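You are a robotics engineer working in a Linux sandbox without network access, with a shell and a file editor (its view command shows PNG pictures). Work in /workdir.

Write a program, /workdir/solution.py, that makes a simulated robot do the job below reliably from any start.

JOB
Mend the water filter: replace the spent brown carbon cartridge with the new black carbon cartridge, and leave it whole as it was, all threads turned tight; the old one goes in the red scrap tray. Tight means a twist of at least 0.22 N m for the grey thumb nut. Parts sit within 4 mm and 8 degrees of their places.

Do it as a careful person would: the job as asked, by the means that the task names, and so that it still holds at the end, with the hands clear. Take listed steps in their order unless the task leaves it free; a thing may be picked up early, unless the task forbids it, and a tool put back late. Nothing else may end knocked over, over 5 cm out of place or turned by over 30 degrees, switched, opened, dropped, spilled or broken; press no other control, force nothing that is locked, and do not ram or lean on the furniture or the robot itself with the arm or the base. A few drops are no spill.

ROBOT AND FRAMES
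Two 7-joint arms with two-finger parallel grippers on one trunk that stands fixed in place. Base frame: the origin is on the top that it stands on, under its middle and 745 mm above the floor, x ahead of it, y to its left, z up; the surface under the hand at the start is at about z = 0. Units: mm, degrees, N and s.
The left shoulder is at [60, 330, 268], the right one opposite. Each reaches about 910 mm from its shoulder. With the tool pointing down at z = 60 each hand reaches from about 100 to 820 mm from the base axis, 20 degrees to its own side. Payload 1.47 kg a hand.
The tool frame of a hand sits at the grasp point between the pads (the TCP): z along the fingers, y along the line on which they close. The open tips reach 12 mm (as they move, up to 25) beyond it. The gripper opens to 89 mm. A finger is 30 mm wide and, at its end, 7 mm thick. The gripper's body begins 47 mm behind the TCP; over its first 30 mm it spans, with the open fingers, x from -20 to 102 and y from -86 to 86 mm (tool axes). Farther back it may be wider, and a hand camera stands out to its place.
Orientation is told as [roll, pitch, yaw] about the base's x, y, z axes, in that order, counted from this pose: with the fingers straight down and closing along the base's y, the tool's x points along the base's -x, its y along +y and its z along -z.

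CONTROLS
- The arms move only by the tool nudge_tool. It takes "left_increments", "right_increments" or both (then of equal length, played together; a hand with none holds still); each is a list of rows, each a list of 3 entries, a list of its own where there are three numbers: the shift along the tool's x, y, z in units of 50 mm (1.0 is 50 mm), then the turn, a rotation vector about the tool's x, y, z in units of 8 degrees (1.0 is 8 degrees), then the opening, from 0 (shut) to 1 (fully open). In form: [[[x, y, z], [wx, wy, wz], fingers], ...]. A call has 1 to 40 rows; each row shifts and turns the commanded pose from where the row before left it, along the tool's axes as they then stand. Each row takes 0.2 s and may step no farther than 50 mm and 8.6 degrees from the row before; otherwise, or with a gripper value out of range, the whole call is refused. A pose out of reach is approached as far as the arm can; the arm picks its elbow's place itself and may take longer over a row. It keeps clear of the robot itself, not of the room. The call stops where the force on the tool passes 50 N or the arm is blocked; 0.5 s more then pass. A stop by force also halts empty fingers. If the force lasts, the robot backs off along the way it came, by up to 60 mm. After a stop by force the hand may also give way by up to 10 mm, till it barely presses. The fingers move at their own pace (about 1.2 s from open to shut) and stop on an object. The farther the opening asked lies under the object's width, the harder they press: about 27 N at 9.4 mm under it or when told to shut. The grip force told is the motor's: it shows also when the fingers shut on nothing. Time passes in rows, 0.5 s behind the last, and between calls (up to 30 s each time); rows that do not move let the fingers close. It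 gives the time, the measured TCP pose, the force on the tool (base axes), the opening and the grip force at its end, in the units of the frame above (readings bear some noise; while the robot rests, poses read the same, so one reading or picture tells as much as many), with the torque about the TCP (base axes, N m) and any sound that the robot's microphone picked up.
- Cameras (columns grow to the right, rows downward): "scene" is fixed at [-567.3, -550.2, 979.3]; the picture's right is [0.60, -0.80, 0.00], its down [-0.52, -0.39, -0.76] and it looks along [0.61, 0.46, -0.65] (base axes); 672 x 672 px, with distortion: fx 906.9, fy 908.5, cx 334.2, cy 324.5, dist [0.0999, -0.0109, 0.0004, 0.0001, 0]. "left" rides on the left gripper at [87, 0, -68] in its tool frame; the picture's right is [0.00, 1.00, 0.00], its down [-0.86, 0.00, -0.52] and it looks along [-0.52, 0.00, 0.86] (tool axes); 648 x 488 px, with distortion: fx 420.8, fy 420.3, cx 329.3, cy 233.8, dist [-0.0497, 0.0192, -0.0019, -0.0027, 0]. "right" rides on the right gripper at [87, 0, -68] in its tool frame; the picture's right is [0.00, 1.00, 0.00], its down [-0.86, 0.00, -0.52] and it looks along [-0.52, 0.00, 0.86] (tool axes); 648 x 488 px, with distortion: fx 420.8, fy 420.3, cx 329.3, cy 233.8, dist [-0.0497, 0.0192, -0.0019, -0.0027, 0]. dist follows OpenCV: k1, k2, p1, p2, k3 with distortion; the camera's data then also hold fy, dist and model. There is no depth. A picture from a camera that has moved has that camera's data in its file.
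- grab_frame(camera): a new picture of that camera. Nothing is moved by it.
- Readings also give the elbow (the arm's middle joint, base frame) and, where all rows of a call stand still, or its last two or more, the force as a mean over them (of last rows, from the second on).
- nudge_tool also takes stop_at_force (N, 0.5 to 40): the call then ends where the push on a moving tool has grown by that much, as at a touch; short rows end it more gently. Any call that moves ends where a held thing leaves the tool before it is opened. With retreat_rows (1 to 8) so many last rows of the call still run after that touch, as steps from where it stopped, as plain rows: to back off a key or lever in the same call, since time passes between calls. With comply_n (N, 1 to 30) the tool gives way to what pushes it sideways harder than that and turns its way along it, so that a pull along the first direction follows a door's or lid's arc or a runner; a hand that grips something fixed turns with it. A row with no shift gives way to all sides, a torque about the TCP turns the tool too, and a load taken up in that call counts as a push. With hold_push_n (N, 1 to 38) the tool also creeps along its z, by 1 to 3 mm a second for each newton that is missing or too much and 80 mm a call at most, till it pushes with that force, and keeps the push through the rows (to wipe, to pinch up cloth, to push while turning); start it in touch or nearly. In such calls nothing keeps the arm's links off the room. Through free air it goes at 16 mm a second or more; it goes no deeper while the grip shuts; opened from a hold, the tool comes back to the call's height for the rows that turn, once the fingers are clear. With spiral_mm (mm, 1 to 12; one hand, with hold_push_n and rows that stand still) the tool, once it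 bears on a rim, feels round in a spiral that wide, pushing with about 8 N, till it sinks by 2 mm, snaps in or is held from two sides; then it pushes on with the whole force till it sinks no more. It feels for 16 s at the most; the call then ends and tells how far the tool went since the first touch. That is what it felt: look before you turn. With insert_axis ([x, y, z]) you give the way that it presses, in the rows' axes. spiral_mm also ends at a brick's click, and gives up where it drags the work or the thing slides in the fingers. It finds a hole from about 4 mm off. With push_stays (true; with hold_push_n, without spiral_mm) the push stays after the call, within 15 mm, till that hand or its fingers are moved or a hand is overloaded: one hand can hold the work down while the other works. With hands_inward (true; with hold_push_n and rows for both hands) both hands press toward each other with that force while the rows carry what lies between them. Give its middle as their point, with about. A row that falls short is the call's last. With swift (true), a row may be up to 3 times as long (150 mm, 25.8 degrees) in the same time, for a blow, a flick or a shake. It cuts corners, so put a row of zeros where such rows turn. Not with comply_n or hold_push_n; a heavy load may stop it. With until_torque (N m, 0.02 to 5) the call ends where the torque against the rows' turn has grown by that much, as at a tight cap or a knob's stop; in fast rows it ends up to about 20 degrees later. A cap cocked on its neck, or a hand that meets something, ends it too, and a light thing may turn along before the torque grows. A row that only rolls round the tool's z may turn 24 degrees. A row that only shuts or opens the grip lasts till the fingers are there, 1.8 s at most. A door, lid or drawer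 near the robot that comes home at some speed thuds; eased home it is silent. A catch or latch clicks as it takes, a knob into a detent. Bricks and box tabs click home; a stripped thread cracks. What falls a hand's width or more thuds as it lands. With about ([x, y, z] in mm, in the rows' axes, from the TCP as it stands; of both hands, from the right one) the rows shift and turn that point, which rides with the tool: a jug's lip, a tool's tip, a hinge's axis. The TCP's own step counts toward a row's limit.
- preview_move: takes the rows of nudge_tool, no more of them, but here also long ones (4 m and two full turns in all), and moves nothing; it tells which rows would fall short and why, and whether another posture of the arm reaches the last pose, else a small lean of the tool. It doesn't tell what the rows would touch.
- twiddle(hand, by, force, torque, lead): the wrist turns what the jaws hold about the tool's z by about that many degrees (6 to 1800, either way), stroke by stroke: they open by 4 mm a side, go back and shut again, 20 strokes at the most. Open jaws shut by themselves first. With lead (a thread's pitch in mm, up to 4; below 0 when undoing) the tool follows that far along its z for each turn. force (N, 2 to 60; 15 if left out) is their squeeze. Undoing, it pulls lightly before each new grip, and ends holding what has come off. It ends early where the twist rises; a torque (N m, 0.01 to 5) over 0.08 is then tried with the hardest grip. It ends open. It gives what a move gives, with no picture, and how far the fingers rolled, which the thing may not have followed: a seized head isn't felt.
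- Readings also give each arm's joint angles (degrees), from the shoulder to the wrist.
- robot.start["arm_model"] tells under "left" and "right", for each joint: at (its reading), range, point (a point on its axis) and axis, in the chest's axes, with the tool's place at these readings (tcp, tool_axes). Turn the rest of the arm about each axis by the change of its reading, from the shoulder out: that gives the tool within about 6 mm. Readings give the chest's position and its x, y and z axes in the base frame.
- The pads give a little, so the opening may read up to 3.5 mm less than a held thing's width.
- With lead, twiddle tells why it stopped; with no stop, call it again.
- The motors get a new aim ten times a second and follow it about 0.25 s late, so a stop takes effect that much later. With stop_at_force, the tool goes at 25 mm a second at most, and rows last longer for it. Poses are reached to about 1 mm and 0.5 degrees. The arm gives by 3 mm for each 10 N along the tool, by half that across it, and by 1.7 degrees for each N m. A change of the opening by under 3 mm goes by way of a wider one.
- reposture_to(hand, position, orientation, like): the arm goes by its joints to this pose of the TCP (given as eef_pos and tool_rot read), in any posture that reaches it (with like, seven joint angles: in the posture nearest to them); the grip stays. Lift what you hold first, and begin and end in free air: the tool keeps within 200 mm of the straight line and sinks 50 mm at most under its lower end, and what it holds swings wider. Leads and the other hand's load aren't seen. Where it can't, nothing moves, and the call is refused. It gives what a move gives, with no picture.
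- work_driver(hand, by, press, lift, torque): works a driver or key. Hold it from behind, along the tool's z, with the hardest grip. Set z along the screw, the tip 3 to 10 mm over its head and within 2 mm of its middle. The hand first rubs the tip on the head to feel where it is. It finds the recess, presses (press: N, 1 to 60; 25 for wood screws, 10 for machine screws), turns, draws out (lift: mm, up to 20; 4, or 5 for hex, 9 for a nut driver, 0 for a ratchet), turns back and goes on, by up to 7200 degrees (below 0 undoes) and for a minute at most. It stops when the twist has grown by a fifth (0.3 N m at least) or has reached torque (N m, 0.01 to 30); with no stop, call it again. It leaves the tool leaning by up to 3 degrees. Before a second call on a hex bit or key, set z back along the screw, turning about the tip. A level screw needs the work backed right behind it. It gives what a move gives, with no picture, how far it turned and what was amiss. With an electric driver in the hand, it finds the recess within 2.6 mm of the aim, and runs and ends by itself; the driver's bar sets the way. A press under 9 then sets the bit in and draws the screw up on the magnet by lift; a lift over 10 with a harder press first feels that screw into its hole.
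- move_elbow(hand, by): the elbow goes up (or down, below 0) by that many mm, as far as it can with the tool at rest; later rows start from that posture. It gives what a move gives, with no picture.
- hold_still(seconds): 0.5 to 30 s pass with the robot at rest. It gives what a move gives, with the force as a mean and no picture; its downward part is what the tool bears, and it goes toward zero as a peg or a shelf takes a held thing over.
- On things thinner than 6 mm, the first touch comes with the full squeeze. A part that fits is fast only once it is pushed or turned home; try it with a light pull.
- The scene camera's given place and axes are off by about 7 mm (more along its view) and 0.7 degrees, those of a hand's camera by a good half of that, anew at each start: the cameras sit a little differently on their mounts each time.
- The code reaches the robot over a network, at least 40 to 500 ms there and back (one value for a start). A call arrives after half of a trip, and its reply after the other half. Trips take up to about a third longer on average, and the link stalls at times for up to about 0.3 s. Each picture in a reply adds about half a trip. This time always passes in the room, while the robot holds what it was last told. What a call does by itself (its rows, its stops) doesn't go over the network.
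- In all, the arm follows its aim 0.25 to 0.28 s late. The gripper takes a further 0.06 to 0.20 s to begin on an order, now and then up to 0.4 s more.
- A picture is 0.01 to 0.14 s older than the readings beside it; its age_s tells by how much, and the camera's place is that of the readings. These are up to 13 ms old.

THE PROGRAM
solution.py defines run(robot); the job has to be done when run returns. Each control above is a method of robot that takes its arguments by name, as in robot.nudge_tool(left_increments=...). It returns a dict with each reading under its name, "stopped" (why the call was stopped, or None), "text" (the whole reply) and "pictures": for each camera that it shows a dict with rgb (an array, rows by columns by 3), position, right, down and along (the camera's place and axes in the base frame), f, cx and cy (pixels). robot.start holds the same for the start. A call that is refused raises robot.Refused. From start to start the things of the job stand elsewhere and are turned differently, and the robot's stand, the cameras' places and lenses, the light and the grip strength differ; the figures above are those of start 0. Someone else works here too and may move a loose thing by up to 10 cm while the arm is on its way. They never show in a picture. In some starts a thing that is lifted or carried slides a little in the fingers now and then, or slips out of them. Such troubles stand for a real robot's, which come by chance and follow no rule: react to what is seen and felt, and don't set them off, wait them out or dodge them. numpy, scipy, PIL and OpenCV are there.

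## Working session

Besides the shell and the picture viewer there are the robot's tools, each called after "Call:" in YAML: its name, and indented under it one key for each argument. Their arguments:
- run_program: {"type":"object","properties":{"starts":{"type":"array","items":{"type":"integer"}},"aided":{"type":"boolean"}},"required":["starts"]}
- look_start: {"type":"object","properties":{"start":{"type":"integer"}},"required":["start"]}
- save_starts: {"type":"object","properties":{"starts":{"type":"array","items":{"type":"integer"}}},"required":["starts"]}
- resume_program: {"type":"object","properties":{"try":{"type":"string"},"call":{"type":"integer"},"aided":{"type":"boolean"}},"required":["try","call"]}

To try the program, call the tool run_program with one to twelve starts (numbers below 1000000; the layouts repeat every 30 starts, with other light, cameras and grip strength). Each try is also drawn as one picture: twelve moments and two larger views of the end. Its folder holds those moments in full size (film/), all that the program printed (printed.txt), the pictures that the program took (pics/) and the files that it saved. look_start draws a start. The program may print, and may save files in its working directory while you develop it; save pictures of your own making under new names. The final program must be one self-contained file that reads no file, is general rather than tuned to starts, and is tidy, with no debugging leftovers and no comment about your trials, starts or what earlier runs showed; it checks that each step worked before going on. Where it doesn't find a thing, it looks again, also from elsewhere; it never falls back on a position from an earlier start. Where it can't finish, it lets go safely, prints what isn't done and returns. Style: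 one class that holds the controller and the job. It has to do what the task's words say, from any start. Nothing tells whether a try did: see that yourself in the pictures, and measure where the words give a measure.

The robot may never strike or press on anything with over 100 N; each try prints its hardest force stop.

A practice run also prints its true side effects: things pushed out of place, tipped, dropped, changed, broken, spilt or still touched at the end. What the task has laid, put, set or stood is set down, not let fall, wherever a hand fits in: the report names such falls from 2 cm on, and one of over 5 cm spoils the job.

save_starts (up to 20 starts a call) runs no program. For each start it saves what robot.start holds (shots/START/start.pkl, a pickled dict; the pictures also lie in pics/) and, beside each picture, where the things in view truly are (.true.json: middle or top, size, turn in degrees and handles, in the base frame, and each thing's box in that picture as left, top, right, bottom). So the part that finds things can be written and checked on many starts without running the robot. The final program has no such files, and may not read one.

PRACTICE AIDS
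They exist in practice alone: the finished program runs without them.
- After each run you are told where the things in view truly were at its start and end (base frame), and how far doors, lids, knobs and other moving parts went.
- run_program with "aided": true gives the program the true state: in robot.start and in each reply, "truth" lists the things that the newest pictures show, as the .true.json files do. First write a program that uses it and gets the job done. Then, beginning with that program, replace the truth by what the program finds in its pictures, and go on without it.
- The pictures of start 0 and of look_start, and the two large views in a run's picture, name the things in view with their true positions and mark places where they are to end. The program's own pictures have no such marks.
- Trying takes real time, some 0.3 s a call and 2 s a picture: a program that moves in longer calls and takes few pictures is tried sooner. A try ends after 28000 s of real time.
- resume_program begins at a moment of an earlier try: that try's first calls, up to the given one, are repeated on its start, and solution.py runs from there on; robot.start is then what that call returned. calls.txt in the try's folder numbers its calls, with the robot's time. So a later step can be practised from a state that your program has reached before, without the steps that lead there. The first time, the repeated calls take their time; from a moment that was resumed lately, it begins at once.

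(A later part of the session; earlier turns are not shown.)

Call:
run_program:
  starts: [1,2,5,6,11,14,17,24]
  aided: true

```text
start 1: the program ran to its end; ended at 373 s after 286 calls; force stops 0; side effects: none; picture: runs/023_start1/film.png
truly, at the start (base frame, mm): water filter base middle [216.0, -37.0, 91.0], turned -78.0 degrees; blue mineral cartridge middle [205.0, -39.0, 47.0], turned -78.0 degrees; new black carbon cartridge middle [232.0, -242.0, 19.0], turned 91.0 degrees; orange spacer disc middle [205.0, -39.0, 98.0], turned -78.0 degrees; white pleated cartridge middle [205.0, -39.0, 119.0], turned -78.0 degrees; clear filter housing middle [205.0, -39.0, 94.0], turned -78.0 degrees; grey thumb nut middle [205.0, -39.0, 163.0], turned -78.0 degrees; yellow end cap middle [205.0, -39.0, 180.0], turned -78.0 degrees; spent brown carbon cartridge middle [205.0, -39.0, 77.0], turned -78.0 degrees; water filter leaflet middle [469.0, 9.0, 133.0], turned -87.0 degrees; green tray middle [232.0, -242.0, 6.0], turned -89.0 degrees; red scrap tray middle [261.0, 190.0, 6.0], turned -90.0 degrees
truly, at the end (base frame, mm): water filter base middle [216.0, -37.0, 91.0], turned -78.0 degrees; blue mineral cartridge middle [205.0, -39.0, 47.0], turned -78.0 degrees; new black carbon cartridge middle [232.0, -242.0, 19.0], turned 91.0 degrees; orange spacer disc middle [205.0, -39.0, 98.0], turned -78.0 degrees; white pleated cartridge middle [205.0, -39.0, 119.0], turned -78.0 degrees; clear filter housing middle [205.0, -39.0, 94.0], turned -78.0 degrees; grey thumb nut middle [87.0, 136.0, 7.0], turned -142.0 degrees; yellow end cap middle [145.0, 90.0, 8.0], turned -62.0 degrees; spent brown carbon cartridge middle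 [205.0, -39.0, 77.0], turned -78.0 degrees; purifier scrap top [261.0, 190.0, 4.0], turned -90.0 degrees; red scrap tray middle [261.0, 190.0, 6.0], turned -90.0 degrees; water filter leaflet middle [469.0, 9.0, 133.0], turned -87.0 degrees; green tray middle [232.0, -242.0, 6.0], turned -89.0 degrees
the thumb nut slipped out of the fingers
LANDED nut [133.  68.] ([143.0, 60.0, 7.0], 0)
the thumb nut slipped out of the fingers
LANDED nut [111. 104.] ([123.0, 90.0, 15.0], 33)
the thumb nut slipped out of the fingers
LANDED nut [ 92. 127.] ([81.0, 163.0, 7.0], 0)
Stopped: dev stop. Not done: take off the thumb nut; take off the housing; take off the white cartridge; take off the orange spacer; put the brown cartridge in the red tray; fit the black cartridge; fit the orange spacer; fit the white cartridge; fit the housing; fit the thumb nut; fit the end cap.

start 2: the program ran to its end; ended at 122 s after 91 calls; force stops 0; side effects: none; picture: runs/023_start2/film.png
truly, at the start (base frame, mm): water filter base middle [191.0, -83.0, 91.0], turned -70.0 degrees; blue mineral cartridge middle [180.0, -87.0, 47.0], turned -70.0 degrees; new black carbon cartridge middle [284.0, -329.0, 19.0], turned 143.0 degrees; orange spacer disc middle [180.0, -87.0, 98.0], turned -70.0 degrees; white pleated cartridge middle [180.0, -87.0, 119.0], turned -70.0 degrees; clear filter housing middle [180.0, -87.0, 94.0], turned -70.0 degrees; grey thumb nut middle [180.0, -87.0, 163.0], turned -70.0 degrees; yellow end cap middle [180.0, -87.0, 180.0], turned -70.0 degrees; spent brown carbon cartridge middle [180.0, -87.0, 77.0], turned -70.0 degrees; purifier scrap top [265.0, 188.0, 4.0], turned -92.0 degrees; water filter leaflet middle [478.0, -5.0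, 133.0], turned -94.0 degrees; green tray middle [250.0, -311.0, 6.0], turned -77.0 degrees
truly, at the end (base frame, mm): water filter base middle [191.0, -83.0, 91.0], turned -70.0 degrees; blue mineral cartridge middle [180.0, -87.0, 47.0], turned -70.0 degrees; new black carbon cartridge middle [284.0, -329.0, 19.0], turned 143.0 degrees; orange spacer disc middle [180.0, -87.0, 98.0], turned -70.0 degrees; white pleated cartridge middle [180.0, -87.0, 119.0], turned -70.0 degrees; clear filter housing middle [180.0, -87.0, 94.0], turned -70.0 degrees; grey thumb nut middle [180.0, -87.0, 163.0], turned -70.0 degrees; yellow end cap middle [366.0, -5.0, 11.0], turned 158.0 degrees; spent brown carbon cartridge middle [180.0, -87.0, 77.0], turned -70.0 degrees; purifier scrap top [265.0, 188.0, 4.0], turned -92.0 degrees; water filter leaflet middle [478.0, -5.0, 133.0], turned -94.0 degrees; red scrap tray middle [265.0, 188.0, 6.0], turned -92.0 degrees; green tray middle [250.0, -311.0, 6.0], turned -77.0 degrees
the end cap slipped out of the fingers
LANDED cap [239. -19.] ([366.0, -5.0, 11.0], 90)
Stopped: the hand cannot get at the end cap. Not done: take off the end cap; take off the thumb nut; take off the housing; take off the white cartridge; take off the orange spacer; put the brown cartridge in the red tray; fit the black cartridge; fit the orange spacer; fit the white cartridge; fit the housing; fit the thumb nut; fit the end cap.

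start 5: the program ran to its end; ended at 140 s after 98 calls; force stops 0; side effects: none; picture: runs/023_start5/film.png
truly, at the start (base frame, mm): water filter base middle [170.0, 11.0, 91.0], turned -157.0 degrees; blue mineral cartridge middle [166.0, 22.0, 47.0], turned -157.0 degrees; new black carbon cartridge middle [283.0, -292.0, 19.0], turned -30.0 degrees; orange spacer disc middle [166.0, 22.0, 98.0], turned -157.0 degrees; white pleated cartridge middle [166.0, 22.0, 119.0], turned -157.0 degrees; clear filter housing middle [166.0, 22.0, 94.0], turned -157.0 degrees; grey thumb nut middle [166.0, 22.0, 163.0], turned -157.0 degrees; yellow end cap middle [166.0, 22.0, 180.0], turned -157.0 degrees; spent brown carbon cartridge middle [166.0, 22.0, 77.0], turned -157.0 degrees; purifier scrap top [274.0, 239.0, 4.0], turned -101.0 degrees; water filter leaflet middle [495.0, 50.0, 133.0], turned -90.0 degrees; red scrap tray middle [274.0, 239.0, 6.0], turned -101.0 degrees; green tray middle [252.0, -262.0, 6.0], turned -88.0 degrees
truly, at the end (base frame, mm): water filter base middle [170.0, 11.0, 91.0], turned -157.0 degrees; blue mineral cartridge middle [166.0, 22.0, 47.0], turned -157.0 degrees; new black carbon cartridge middle [283.0, -292.0, 19.0], turned -30.0 degrees; orange spacer disc middle [166.0, 22.0, 98.0], turned -157.0 degrees; white pleated cartridge middle [166.0, 22.0, 119.0], turned -157.0 degrees; clear filter housing middle [166.0, 22.0, 94.0], turned -157.0 degrees; grey thumb nut middle [166.0, 22.0, 163.0], turned -157.0 degrees; spent brown carbon cartridge middle [166.0, 22.0, 77.0], turned -157.0 degrees; purifier scrap top [274.0, 239.0, 4.0], turned -101.0 degrees
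the end cap slipped out of the fingers
LANDED cap [240. 110.] ([349.0, 228.0, 11.0], 90)
Stopped: the hand cannot get at the end cap. Not done: take off the end cap; take off the thumb nut; take off the housing; take off the white cartridge; take off the orange spacer; put the brown cartridge in the red tray; fit the black cartridge; fit the orange spacer; fit the white cartridge; fit the housing; fit the thumb nut; fit the end cap.

start 6: the program ran to its end; ended at 100 s after 85 calls; force stops 0; side effects: none; picture: runs/023_start6/film.png
truly, at the start (base frame, mm): water filter base middle [239.0, -119.0, 91.0], turned -106.0 degrees; blue mineral cartridge middle [228.0, -116.0, 47.0], turned -106.0 degrees; new black carbon cartridge middle [205.0, -312.0, 19.0], turned 147.0 degrees; orange spacer disc middle [228.0, -116.0, 98.0], turned -106.0 degrees; clear filter housing middle [228.0, -116.0, 94.0], turned -106.0 degrees; grey thumb nut middle [228.0, -116.0, 163.0], turned -106.0 degrees; yellow end cap middle [228.0, -116.0, 180.0], turned -106.0 degrees; spent brown carbon cartridge middle [228.0, -116.0, 77.0], turned -106.0 degrees; purifier scrap top [265.0, 148.0, 4.0], turned -103.0 degrees; water filter leaflet middle [495.0, -86.0, 133.0], turned -99.0 degrees; green tray middle [238.0, -302.0, 6.0], turned -89.0 degrees
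truly, at the end (base frame, mm): water filter base middle [239.0, -119.0, 91.0], turned -106.0 degrees; blue mineral cartridge middle [228.0, -116.0, 47.0], turned -106.0 degrees; new black carbon cartridge middle [205.0, -312.0, 19.0], turned 147.0 degrees; orange spacer disc middle [228.0, -116.0, 98.0], turned -106.0 degrees; white pleated cartridge middle [228.0, -116.0, 119.0], turned -106.0 degrees; clear filter housing middle [228.0, -116.0, 94.0], turned -106.0 degrees; grey thumb nut middle [228.0, -116.0, 163.0], turned -106.0 degrees; yellow end cap middle [307.0, -136.0, 8.0], turned -145.0 degrees; spent brown carbon cartridge middle [228.0, -116.0, 77.0], turned -106.0 degrees; purifier scrap top [265.0, 148.0, 4.0], turned -103.0 degrees; water filter leaflet middle [495.0, -86.0, 133.0], turned -99.0 degrees; red scrap tray middle [265.0, 148.0, 6.0], turned -103.0 degrees; green tray middle [238.0, -302.0, 6.0], turned -89.0 degrees
the end cap slipped out of the fingers
LANDED cap [312. -24.] ([307.0, -136.0, 8.0], 180)
Stopped: the hand cannot get at the end cap. Not done: take off the end cap; take off the thumb nut; take off the housing; take off the white cartridge; take off the orange spacer; put the brown cartridge in the red tray; fit the black cartridge; fit the orange spacer; fit the white cartridge; fit the housing; fit the thumb nut; fit the end cap.

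start 11: the program ran to its end; ended at 342 s after 252 calls; force stops 0; side effects: none; picture: runs/023_start11/film.png
truly, at the start (base frame, mm): water filter base middle [141.0, -124.0, 91.0], turned -79.0 degrees; blue mineral cartridge middle [130.0, -126.0, 47.0], turned -79.0 degrees; new black carbon cartridge middle [201.0, -285.0, 19.0], turned -86.0 degrees; orange spacer disc middle [130.0, -126.0, 98.0], turned -79.0 degrees; clear filter housing middle [130.0, -126.0, 94.0], turned -79.0 degrees; grey thumb nut middle [130.0, -126.0, 163.0], turned -79.0 degrees; yellow end cap middle [130.0, -126.0, 180.0], turned -79.0 degrees; spent brown carbon cartridge middle [130.0, -126.0, 77.0], turned -79.0 degrees; purifier scrap top [264.0, 150.0, 4.0], turned -93.0 degrees; water filter leaflet middle [492.0, -18.0, 133.0], turned -91.0 degrees; red scrap tray middle [264.0, 150.0, 6.0], turned -93.0 degrees; green tray middle [234.0, -310.0, 6.0], turned -92.0 degrees
truly, at the end (base frame, mm): water filter base middle [141.0, -124.0, 91.0], turned -78.0 degrees; blue mineral cartridge middle [130.0, -126.0, 47.0], turned -78.0 degrees; new black carbon cartridge middle [201.0, -285.0, 19.0], turned -86.0 degrees; clear filter housing middle [130.0, -126.0, 94.0], turned -78.0 degrees; grey thumb nut middle [154.0, 23.0, 7.0], turned -69.0 degrees; yellow end cap middle [216.0, -40.0, 8.0], turned -117.0 degrees; spent brown carbon cartridge middle [130.0, -126.0, 77.0], turned -78.0 degrees; purifier scrap top [264.0, 150.0, 4.0], turned -93.0 degrees; red scrap tray middle [264.0, 150.0, 6.0], turned -93.0 degrees; water filter leaflet middle [492.0, -18.0, 133.0], turned -91.0 degrees; green tray middle [234.0, -310.0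, 6.0], turned -92.0 degrees
the thumb nut slipped out of the fingers
LANDED nut [143. -27.] ([174.0, -27.0, 7.0], 0)
the thumb nut slipped out of the fingers
LANDED nut [154.  26.] ([162.0, -5.0, 7.0], 0)
the thumb nut slipped out of the fingers
LANDED nut [152.  25.] ([127.0, 39.0, 7.0], 0)
Stopped: dev stop. Not done: take off the thumb nut; take off the housing; take off the white cartridge; take off the orange spacer; put the brown cartridge in the red tray; fit the black cartridge; fit the orange spacer; fit the white cartridge; fit the housing; fit the thumb nut; fit the end cap.

start 14: the program ran to its end; ended at 147 s after 101 calls; force stops 0; side effects: none; picture: runs/023_start14/film.png
truly, at the start (base frame, mm): water filter base middle [199.0, 3.0, 91.0], turned -153.0 degrees; blue mineral cartridge middle [193.0, 13.0, 47.0], turned -153.0 degrees; new black carbon cartridge middle [78.0, -227.0, 15.0], turned -164.0 degrees; orange spacer disc middle [193.0, 13.0, 98.0], turned -153.0 degrees; white pleated cartridge middle [193.0, 13.0, 119.0], turned -153.0 degrees; clear filter housing middle [193.0, 13.0, 94.0], turned -153.0 degrees; grey thumb nut middle [193.0, 13.0, 163.0], turned -153.0 degrees; yellow end cap middle [193.0, 13.0, 180.0], turned -153.0 degrees; spent brown carbon cartridge middle [193.0, 13.0, 77.0], turned -153.0 degrees; purifier scrap top [266.0, 205.0, 4.0], turned -92.0 degrees; green tray middle [281.0, -259.0, 6.0], turned -80.0 degrees; water filter leaflet middle [465.0, 68.0, 133.0], turned -89.0 degrees; red scrap tray middle [266.0, 205.0, 6.0], turned -92.0 degrees
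truly, at the end (base frame, mm): water filter base middle [199.0, 3.0, 91.0], turned -153.0 degrees; blue mineral cartridge middle [193.0, 13.0, 47.0], turned -153.0 degrees; new black carbon cartridge middle [78.0, -227.0, 15.0], turned -164.0 degrees; orange spacer disc middle [193.0, 13.0, 98.0], turned -153.0 degrees; white pleated cartridge middle [193.0, 14.0, 119.0], turned -153.0 degrees; clear filter housing middle [193.0, 13.0, 94.0], turned -153.0 degrees; grey thumb nut middle [193.0, 13.0, 163.0], turned -153.0 degrees; yellow end cap middle [112.0, 242.0, 11.0], turned -70.0 degrees; spent brown carbon cartridge middle [193.0, 13.0, 77.0], turned -153.0 degrees; purifier scrap top [266.0, 205.0, 4.0], turned -92.0 degrees; green tray middle [281.0, -259.0, 6.0], turned -80.0 degrees
the end cap slipped out of the fingers
LANDED cap [136.  83.] ([112.0, 242.0, 11.0], 90)
Stopped: the hand cannot get at the end cap. Not done: take off the end cap; take off the thumb nut; take off the housing; take off the white cartridge; take off the orange spacer; put the brown cartridge in the red tray; fit the black cartridge; fit the orange spacer; fit the white cartridge; fit the housing; fit the thumb nut; fit the end cap.

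start 17: the program ran to its end; ended at 331 s after 246 calls; force stops 0; side effects: none; picture: runs/023_start17/film.png
truly, at the start (base frame, mm): water filter base middle [170.0, -38.0, 91.0], turned -63.0 degrees; blue mineral cartridge middle [160.0, -43.0, 47.0], turned -63.0 degrees; new black carbon cartridge middle [48.0, -216.0, 15.0], turned 135.0 degrees; orange spacer disc middle [160.0, -43.0, 98.0], turned -63.0 degrees; white pleated cartridge middle [160.0, -43.0, 119.0], turned -63.0 degrees; clear filter housing middle [160.0, -43.0, 94.0], turned -63.0 degrees; grey thumb nut middle [160.0, -43.0, 163.0], turned -63.0 degrees; yellow end cap middle [160.0, -43.0, 180.0], turned -63.0 degrees; spent brown carbon cartridge middle [160.0, -43.0, 77.0], turned -63.0 degrees; purifier scrap top [220.0, 228.0, 4.0], turned -92.0 degrees; water filter leaflet middle [407.0, 21.0, 133.0], turned -88.0 degrees; green tray middle [219.0, -265.0, 6.0], turned -89.0 degrees
truly, at the end (base frame, mm): water filter base middle [170.0, -38.0, 91.0], turned -63.0 degrees; blue mineral cartridge middle [160.0, -43.0, 47.0], turned -63.0 degrees; new black carbon cartridge middle [48.0, -216.0, 15.0], turned 135.0 degrees; orange spacer disc middle [160.0, -43.0, 98.0], turned -63.0 degrees; white pleated cartridge middle [160.0, -43.0, 119.0], turned -63.0 degrees; clear filter housing middle [160.0, -43.0, 94.0], turned -63.0 degrees; grey thumb nut middle [73.0, 121.0, 7.0], turned -46.0 degrees; yellow end cap middle [168.0, 89.0, 8.0], turned -53.0 degrees; spent brown carbon cartridge middle [160.0, -43.0, 77.0], turned -63.0 degrees; purifier scrap top [220.0, 228.0, 4.0], turned -92.0 degrees; red scrap tray middle [220.0,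 228.0, 6.0], turned -92.0 degrees; water filter leaflet middle [407.0, 21.0, 133.0], turned -88.0 degrees; green tray middle [219.0, -265.0, 6.0], turned -89.0 degrees
the end cap slipped out of the fingers
LANDED cap [168.  87.] ([185.0, 59.0, 8.0], 180)
the end cap slipped out of the fingers
LANDED cap [169.  88.] ([150.0, 115.0, 8.0], 0)
the end cap slipped out of the fingers
LANDED cap [167.  88.] ([191.0, 97.0, 8.0], 0)
Stopped: dev stop. Not done: take off the thumb nut; take off the housing; take off the white cartridge; take off the orange spacer; put the brown cartridge in the red tray; fit the black cartridge; fit the orange spacer; fit the white cartridge; fit the housing; fit the thumb nut; fit the end cap.

start 24: the program ran to its end; ended at 370 s after 265 calls; force stops 0; side effects: none; picture: runs/023_start24/film.png
truly, at the start (base frame, mm): water filter base middle [211.0, -140.0, 91.0], turned -95.0 degrees; blue mineral cartridge middle [200.0, -139.0, 47.0], turned -95.0 degrees; new black carbon cartridge middle [27.0, -143.0, 15.0], turned -17.0 degrees; orange spacer disc middle [200.0, -139.0, 98.0], turned -95.0 degrees; white pleated cartridge middle [200.0, -139.0, 119.0], turned -95.0 degrees; clear filter housing middle [200.0, -139.0, 94.0], turned -95.0 degrees; grey thumb nut middle [200.0, -139.0, 163.0], turned -95.0 degrees; yellow end cap middle [200.0, -139.0, 180.0], turned -95.0 degrees; spent brown carbon cartridge middle [200.0, -139.0, 77.0], turned -95.0 degrees; purifier scrap top [222.0, 178.0, 4.0], turned -93.0 degrees; water filter leaflet middle [426.0, -27.0, 133.0], turned -85.0 degrees; green tray middle [213.0, -314.0, 6.0], turned -91.0 degrees
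truly, at the end (base frame, mm): water filter base middle [211.0, -140.0, 91.0], turned -95.0 degrees; blue mineral cartridge middle [200.0, -139.0, 47.0], turned -95.0 degrees; new black carbon cartridge middle [27.0, -143.0, 15.0], turned -17.0 degrees; orange spacer disc middle [200.0, -139.0, 98.0], turned -95.0 degrees; white pleated cartridge middle [200.0, -139.0, 119.0], turned -95.0 degrees; clear filter housing middle [200.0, -139.0, 94.0], turned -95.0 degrees; grey thumb nut middle [215.0, 56.0, 7.0], turned -73.0 degrees; yellow end cap middle [200.0, -8.0, 8.0], turned -128.0 degrees; spent brown carbon cartridge middle [200.0, -139.0, 77.0], turned -95.0 degrees; purifier scrap top [222.0, 178.0, 4.0], turned -93.0 degrees; red scrap tray middle [222.0, 178.0, 6.0], turned -93.0 degrees; water filter leaflet middle [426.0, -27.0, 133.0], turned -85.0 degrees; green tray middle [213.0, -314.0, 6.0], turned -91.0 degrees
the end cap slipped out of the fingers
LANDED cap [199.  -7.] ([200.0, -4.0, 8.0], 0)
the end cap slipped out of the fingers
LANDED cap [201.  -7.] ([199.0, -12.0, 8.0], 0)
the end cap slipped out of the fingers
LANDED cap [226. -20.] ([234.0, -26.0, 8.0], 0)
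Stopped: dev stop. Not done: take off the thumb nut; take off the housing; take off the white cartridge; take off the orange spacer; put the brown cartridge in the red tray; fit the black cartridge; fit the orange spacer; fit the white cartridge; fit the housing; fit the thumb nut; fit the end cap.
```

```bash
cd /workdir; ls; wc -l main.py dev.py drop.py anyp.py; sed -n 1,330p main.py
```

```text
__pycache__
a1.txt
a2.txt
allscenes.png
any.png
anyp.py
build.sh
cal.pkl
chk.sh
dd.py
dev.py
drop.py
elb.py
ev.py
exp
fk.py
flip.png
geo.py
holds.py
land.py
landed.png
lg.sh
look.py
main.py
main_v1.py
main_v2.py
main_v3.py
mont.py
pics
pv.py
runs
shots
solution.py
start0
swv.py
t1.py
t10.py
t11.py
t12.py
t13.py
t2.py
t3.py
t4.py
t5.py
t6.py
t7.py
t8.py
t9.py
truth_all.txt
view
x_pocket.py
 1213 main.py
  107 dev.py
   42 drop.py
   96 anyp.py
 1458 total
"""Mend the water filter: take it apart, change the carbon cartridge and build it up again.

The right arm does the work and sees with its own camera; the left arm waits aside.
Lengths are in mm and angles in degrees. A pose of the hand is the array
[x, y, z, heading, lean]: the heading is the direction in which its camera stands out,
and the lean tips the hand over toward that side.
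"""
from types import SimpleNamespace

import cv2
import numpy as np
from scipy.optimize import least_squares
from scipy.spatial.transform import Rotation

UP = np.array([0.0, 0.0, 1.0])
RISE = np.array([0.0, 0.0, 1.0, 0.0, 0.0])
LEVEL = np.eye(3)
LEVEL_HAND = np.diag([-1.0, 1.0, -1.0])
SHOULDERS = {"right": np.array([60.0, -330.0]), "left": np.array([60.0, 330.0])}
SHOULDER = SHOULDERS["right"]
LEFT_WAY_OUT = [np.array(pose, float) for pose in ([265, 560, 430, -30, 0], [60, 870, 400, 0, 0])]
LEFT_JOINT = np.array([141.0, 330.0])
SURVEY = [np.array(pose, float) for pose in
          ([367, -339, 420, 100, -31], [270, -225, 420, 140, -31], [279, 93, 420, 170, -31])]
HUB = np.array([300.0, -100.0, 380.0, 45.0, 0.0])
BRISK = {"pace": 42.0, "turn": 8.4}
FULL_OPENING = 89.0
FINGERTIPS = ((22, 38, 56, 66, 75, 89), (25, 24, 21.6, 19.4, 17, 12))

CELL = 4.0
CORNER = np.array([-200.0, -680.0])
GRID = CORNER + CELL * np.stack(np.meshgrid(np.arange(210), np.arange(350), indexing="ij"), -1)
UNSEEN_HEIGHT = 270.0
NO_WAY = 2000.0
WALL_LIMIT = 565.0
MARGINS = (8, 14, 22, 32)

ROD_TOP = 181.0
PITCH = 1.25
THREAD_TURN = 2160.0
TIGHT = 0.30
TRAY_FLOOR = 4.0
LEAN = 35.0
BASE = ("white", [(65.3, 1.0), (65.3, 8.0), (63.9, 25.6)])


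def part(label, colour, rings, marks, height, width, seat, tips, lean=0.0, mouth=0.0):
    """A round part; heights count from its underside. rings: (radius, height) of its coloured outline;
    marks: the same of the circles on its top; width: where it is gripped; seat: its height on the filter;
    tips: where the fingertips end; lean: how the hand leans to clear the rod; mouth: where its bore begins."""
    return SimpleNamespace(label=label, colour=colour, rings=rings, marks=marks, radius=max(r for r, _ in rings),
                           height=height, width=width, seat=seat, tips=tips, lean=lean, mouth=mouth)


def drum(label, colour, height, seat, tips, lean=LEAN):
    rings = [(27.2, 0.0), (28.0, 0.8), (28.0, height - 0.8), (27.2, height)]
    return part(label, colour, rings, [(27.5, height), (6.0, height)], height, 56, seat, tips, lean)


PARTS = {
    "blue": drum("blue cartridge", "blue", 30, 32, 9.7),
    "old": drum("brown cartridge", "brown", 30, 62, 9.7),
    "new": drum("black cartridge", "black", 30, 62, 9.7),
    "spacer": drum("orange spacer", "orange", 12, 92, 2.7),
    "pleated": drum("white cartridge", "white", 30, 104, 14.5, lean=0.0),
    "housing": part("housing", "blue", [(37.4, 105), (37.4, 106.8), (36, 108.6)], [(4.7, 124)], 124, 30, 32, 111.5,
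                    mouth=105.0),
    "nut": part("thumb nut", "grey", [(18.5, 0), (18.5, 13), (17.5, 14)], [(18, 14), (4.4, 14)], 14, 38, 156, 3.5),
    "cap": part("end cap", "yellow", [(11, 0), (11, 12.7), (8, 16)], [], 16, 22, 172, 3.0),
}
LOOSE_ON_ROD = {"nut": 163.5, "cap": 179.5}
COVERS = ["cap", "nut", "housing", "pleated", "spacer"]


def toward(heading):
    angle = np.radians(heading)
    return np.stack([np.cos(angle), np.sin(angle), np.zeros_like(angle)], -1)


def bearing(vector):
    return np.degrees(np.arctan2(vector[1], vector[0]))


def wrapped(angle):
    return (angle + 180.0) % 360.0 - 180.0


def ramp(value, low, high):
    return np.clip((value - low) / (high - low), 0.0, 1.0)


def turned(rotation_vector):
    return Rotation.from_rotvec(rotation_vector, degrees=True).as_matrix()


def hand_axes(pose):
    return turned([0, 0, pose[3]]) @ turned([0, pose[4], 0]) @ np.diag([1.0, -1.0, -1.0])


def disc(radius):
    size = 2 * int(round(radius / CELL)) + 1
    return cv2.getStructuringElement(cv2.MORPH_ELLIPSE, (size, size))


def square(radius, step):
    """Level shifts of up to a radius each way."""
    steps = np.arange(-radius, radius + step / 2, step)
    return np.stack(np.meshgrid(steps, steps, [0.0]), -1).reshape(-1, 3)


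def within(centre, radius):
    return np.linalg.norm(GRID - centre[:2], axis=-1) <= radius


def lookup(chart, points):
    cells = np.clip(np.rint((points[..., :2] - CORNER) / CELL).astype(int), 0, np.array(chart.shape) - 1)
    return chart[cells[..., 0], cells[..., 1]]


def sample(image, pixels):
    chart = pixels.reshape(-1, pixels.shape[-2], 2).astype(np.float32)
    values = cv2.remap(image, chart, None, cv2.INTER_LINEAR, borderMode=cv2.BORDER_REPLICATE)
    return values.reshape(pixels.shape[:-1] + image.shape[2:])


class FilterRepair:
    """The controller and the job. A step that fails for good raises RuntimeError;
    a part that leaves the fingers raises InterruptedError, and is then found and taken again."""

    def __init__(self, robot):
        self.robot = robot
        self.reading = robot.start
        self.pose = self.measured_pose()
        self.opening = FULL_OPENING
        self.mount = np.zeros(6)
        self.ground = np.zeros(GRID.shape[:2], np.float32)
        self.axis = None
        self.spout = None
        self.tray = None
        self.stack = ["blue", "old"] + COVERS[::-1]
        self.seats = {name: spec.seat for name, spec in PARTS.items()}
        self.lying = {}
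        self.held = None
        self.bumps = 0
        self.least_twist = 0.0

    # ---------------------------------------------------------------- moving

    def measured(self, hand="right"):
        turn = Rotation.from_euler("xyz", self.reading[hand + "_tool_rot"], degrees=True)
        return np.array(self.reading[hand + "_eef_pos"], float), turn.as_matrix() @ LEVEL_HAND

    def measured_pose(self):
        point, axes = self.measured()
        outward = bearing(point[:2] - SHOULDER)
        heading = outward + wrapped(bearing(axes[:, 1]) + 90.0 - outward)
        return np.r_[point, heading, np.degrees(np.arcsin(-axes[2, 0]))]

    def force(self):
        return np.array(self.reading["right_ft_force"], float)

    def width(self):
        return self.reading["right_gripper_width"]

    def row(self, axes, shift, next_axes):
        turn = Rotation.from_matrix(axes.T @ next_axes).as_rotvec(degrees=True)
        return [(axes.T @ shift / 50.0).tolist(), (turn / 8.0).tolist(), self.opening / FULL_OPENING]

    def still(self, count=1):
        return [[[0, 0, 0], [0, 0, 0], self.opening / FULL_OPENING]] * count

    def rows(self, poses, pace, turn):
        rows, last = [], self.pose
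        for pose in poses:
            change = pose - last
            count = int(max(np.linalg.norm(change[:3]) / pace, np.linalg.norm(change[3:]) / turn)) + 1
            axes = [hand_axes(last + change * k / count) for k in range(count + 1)]
            rows += [self.row(axes[k], change[:3] / count, axes[k + 1]) for k in range(count)]
            last = pose
        return rows

    def play(self, rows, **options):
        for first in range(0, len(rows), 40):
            self.reading = self.robot.nudge_tool(right_increments=rows[first:first + 40], **options)
            if self.reading["stopped"] or "out of reach" in self.reading["text"]:
                break

    def move(self, *poses, pace=30.0, turn=8.0, **options):
        """Go through the poses; tells whether the hand got to the last one."""
        changed = np.any(np.abs(np.array(poses) - self.pose) > 1e-6, axis=0)
        self.play(self.rows(poses, pace, turn), **options)
        actual = self.measured_pose()
        astray = np.abs(actual - poses[-1]) > (5, 5, 5, 4, 4)
        arrived = not (self.reading["stopped"] or astray.any())
        self.pose = np.array(poses[-1]) if arrived else np.where(changed | astray, actual, poses[-1])
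        self.check_hold()
        return arrived

    def check_hold(self):
        if self.held and self.width() < PARTS[self.held.name].width - 6:
            name, self.held = self.held.name, None
            self.lying[name] = np.r_[self.pose[:2], 0.0]
            raise InterruptedError(f"the {PARTS[name].label} slipped out of the fingers")

    def trim(self):
        """Take out what the measured pose lacks of the wanted one."""
        for _ in range(2):
            point, axes = self.measured()
            shift, wanted = self.pose[:3] - point, hand_axes(self.pose)
            angle = np.degrees(Rotation.from_matrix(axes.T @ wanted).magnitude())
            if np.abs(shift).max() < 0.65 and angle < 0.8:
                return
            if angle > 8 or np.linalg.norm(shift) > 20:
                raise RuntimeError("the arm does not follow")
            self.play([self.row(axes, 0.7 * shift, wanted if angle >= 0.8 else axes)])
            self.check_hold()

    def fingers(self, opening):
        self.opening = min(opening, FULL_OPENING)
        self.play(self.still())

    def preview(self, poses):
        """Whether the arm can follow the poses, and whether it can be at the last one in any way."""
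        for every in (1, 2, 3, 6):
            rows = self.rows(poses[:-2:every] + poses[-2:], BRISK["pace"] * every, BRISK["turn"] * every)
            if len(rows) <= 40:
                break
        text = self.robot.preview_move(right_increments=rows[:40])["text"]
        return "every row is in reach" in text, "no clear posture" not in text

    def raise_elbow(self):
        """An elbow that has drifted sideways goes back up, where it is clear of the room."""
        twist = self.reading["right_joint angles"][2]
        if 30 < abs(twist) < 150 and abs(twist - self.least_twist) > 10:
            self.reading = self.robot.move_elbow(hand="right", by=300.0)
            self.least_twist = self.reading["right_joint angles"][2]
            self.check_hold()

    def reposture(self, hand, pose):
        side = 1.0 if hand == "right" else -1.0
        outward = bearing(pose[:2] - SHOULDERS[hand])
        angles = Rotation.from_matrix(hand_axes(pose) @ LEVEL_HAND).as_euler("xyz", degrees=True)
        like = [side * outward, -20, 0, 110, 0, 90, side * (outward - pose[3])]
        self.reading = self.robot.reposture_to(hand=hand, position=pose[:3].tolist(),
                                               orientation=angles.tolist(), like=[float(a) for a in like])
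        if np.linalg.norm(self.measured(hand)[0] - pose[:3]) > 8:
            raise RuntimeError(f"the {hand} arm did not get to its place")
        if hand == "right":
            self.pose = pose.copy()

    def make_room(self):
        """Draw both hands in, swing the left arm aside and raise the right one over the table."""
        rows = {}
        for hand, shoulder in SHOULDERS.items():
            point, axes = self.measured(hand)
            out = point[:2] - shoulder
            goal = np.r_[shoulder + out * min(1.0, 340.0 / np.linalg.norm(out)), 430.0]
            rows[hand + "_increments"] = [self.row(axes, (goal - point) / 8, axes)] * 8
        self.reading = self.robot.nudge_tool(**rows)
        for pose in LEFT_WAY_OUT:
            self.reposture("left", pose)
        self.reposture("right", SURVEY[0])

    # ---------------------------------------------------------------- keeping clear

    def relief(self, without=None):
        """The height of whatever stands on each cell of the table."""
        chart = self.ground.copy()
        chart[GRID[..., 0] > WALL_LIMIT] = NO_WAY
        chart[(np.abs(GRID[..., 0] + 16) < 96) & (np.abs(GRID[..., 1]) < 30)] = 108
        posts = [(np.zeros(2), 50, 108), (SHOULDER, 64, 16), (SHOULDER, 54, 330), (SHOULDERS["left"], 64, NO_WAY),
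                 (LEFT_JOINT, 56, 400)]
        posts += [(np.array([-back, 0.0]), 24, 160 + 2.7 * back) for back in range(0, 200, 16)]
        if self.axis is not None:
            posts.append((self.axis, 67, 36))
            if without not in self.stack:
                posts.append((self.axis, 6, ROD_TOP))
                posts += [(self.axis, PARTS[n].radius + 2, self.seats[n] + PARTS[n].height) for n in self.stack]
            if self.spout is None:
                posts.append((self.axis, 105, 114))
            else:
                posts += [(self.axis + r * toward(self.spout), 6, 114) for r in range(60, 104, 6)]
        posts += [(place, PARTS[n].radius + 2, place[2] + PARTS[n].height)
                  for n, place in self.lying.items() if n != without]
        for centre, radius, height in posts:
            chart = np.maximum(chart, np.float32(height) * within(centre, radius))
        return chart

    @staticmethod
    def hand_shape(opening):
        """Points on the fingers, the gripper's body, its camera and the wrist, in the tool frame."""
        half, tip = opening / 2, np.interp(opening, *FINGERTIPS)
        knuckle = min(half + 42, 86)
        finger = [(half, tip), (half + 8, tip), (half + 12, tip - 20), (half + 22, tip - 38), (knuckle, tip - 42)]
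        points = [(x, side * y, z) for x in (-15, 0, 15) for side in (-1, 1) for y, z in finger]
        points += [(x, y, z) for x in (-20, 0, 20) for y in np.linspace(-knuckle, knuckle, 9) for z in (-47, -77)]
        points += [(x, y, z) for x, z in ((40, -80), (60, -76), (80, -58), (103, -58), (112, -80), (105, -105))
                   for y in (-20, 0, 20)]
        ring = toward(np.arange(0.0, 360.0, 24.0))
        rear = [radius * ring + z * UP for radius, z in
                ((42, -82), (50, -110), (50, -140), (50, -175), (50, -210), (50, -250), (50, -290))]
        return np.vstack([points] + rear)

    def body(self, pose, shape, laden=False):
        """The shape at a pose, with the wrist's side link and, if laden, the underside of the held part."""
        axes = hand_axes(pose)
        wrist = pose[:3] - 247 * axes[:, 2]
        ring = toward(np.arange(0.0, 360.0, 30.0))
        points = [pose[:3] + shape @ axes.T, wrist + 76 * toward(bearing(SHOULDER - wrist[:2])) + 50 * (ring - UP)]
        if laden and self.held:
            radius = PARTS[self.held.name].radius
            foot = np.vstack([radius * ring, radius / 2 * ring[::2], np.zeros(3)])
            points.append(pose[:3] + axes @ self.held.foot + foot @ (axes @ self.held.axes).T)
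        return np.vstack(points)

    @staticmethod
    def strain(pose):
        """How awkward a pose is for the arm; above 1 it is not tried."""
        wrist = pose[:3] - 247 * hand_axes(pose)[:, 2] - np.r_[SHOULDER, 268.0]
        twist = abs(wrapped(pose[3] - bearing(wrist)))
        out = np.linalg.norm(wrist[:2])
        reach = np.hypot(out - 76, wrist[2])
        return max(twist / 135.0, 1 - (out - 130) / 100, 1 - (reach - 104) / 80, 1 - (614 - reach) / 120)

    @staticmethod
    def grasp_pose(name, place, heading, lean):
        spec, angle = PARTS[name], np.radians(lean)
        height = spec.tips + np.interp(spec.width, *FINGERTIPS) * np.cos(angle) + 15 * abs(np.sin(angle))
        return np.r_[place + height * UP + 5 * np.sin(angle) * toward(heading), heading, lean]
```

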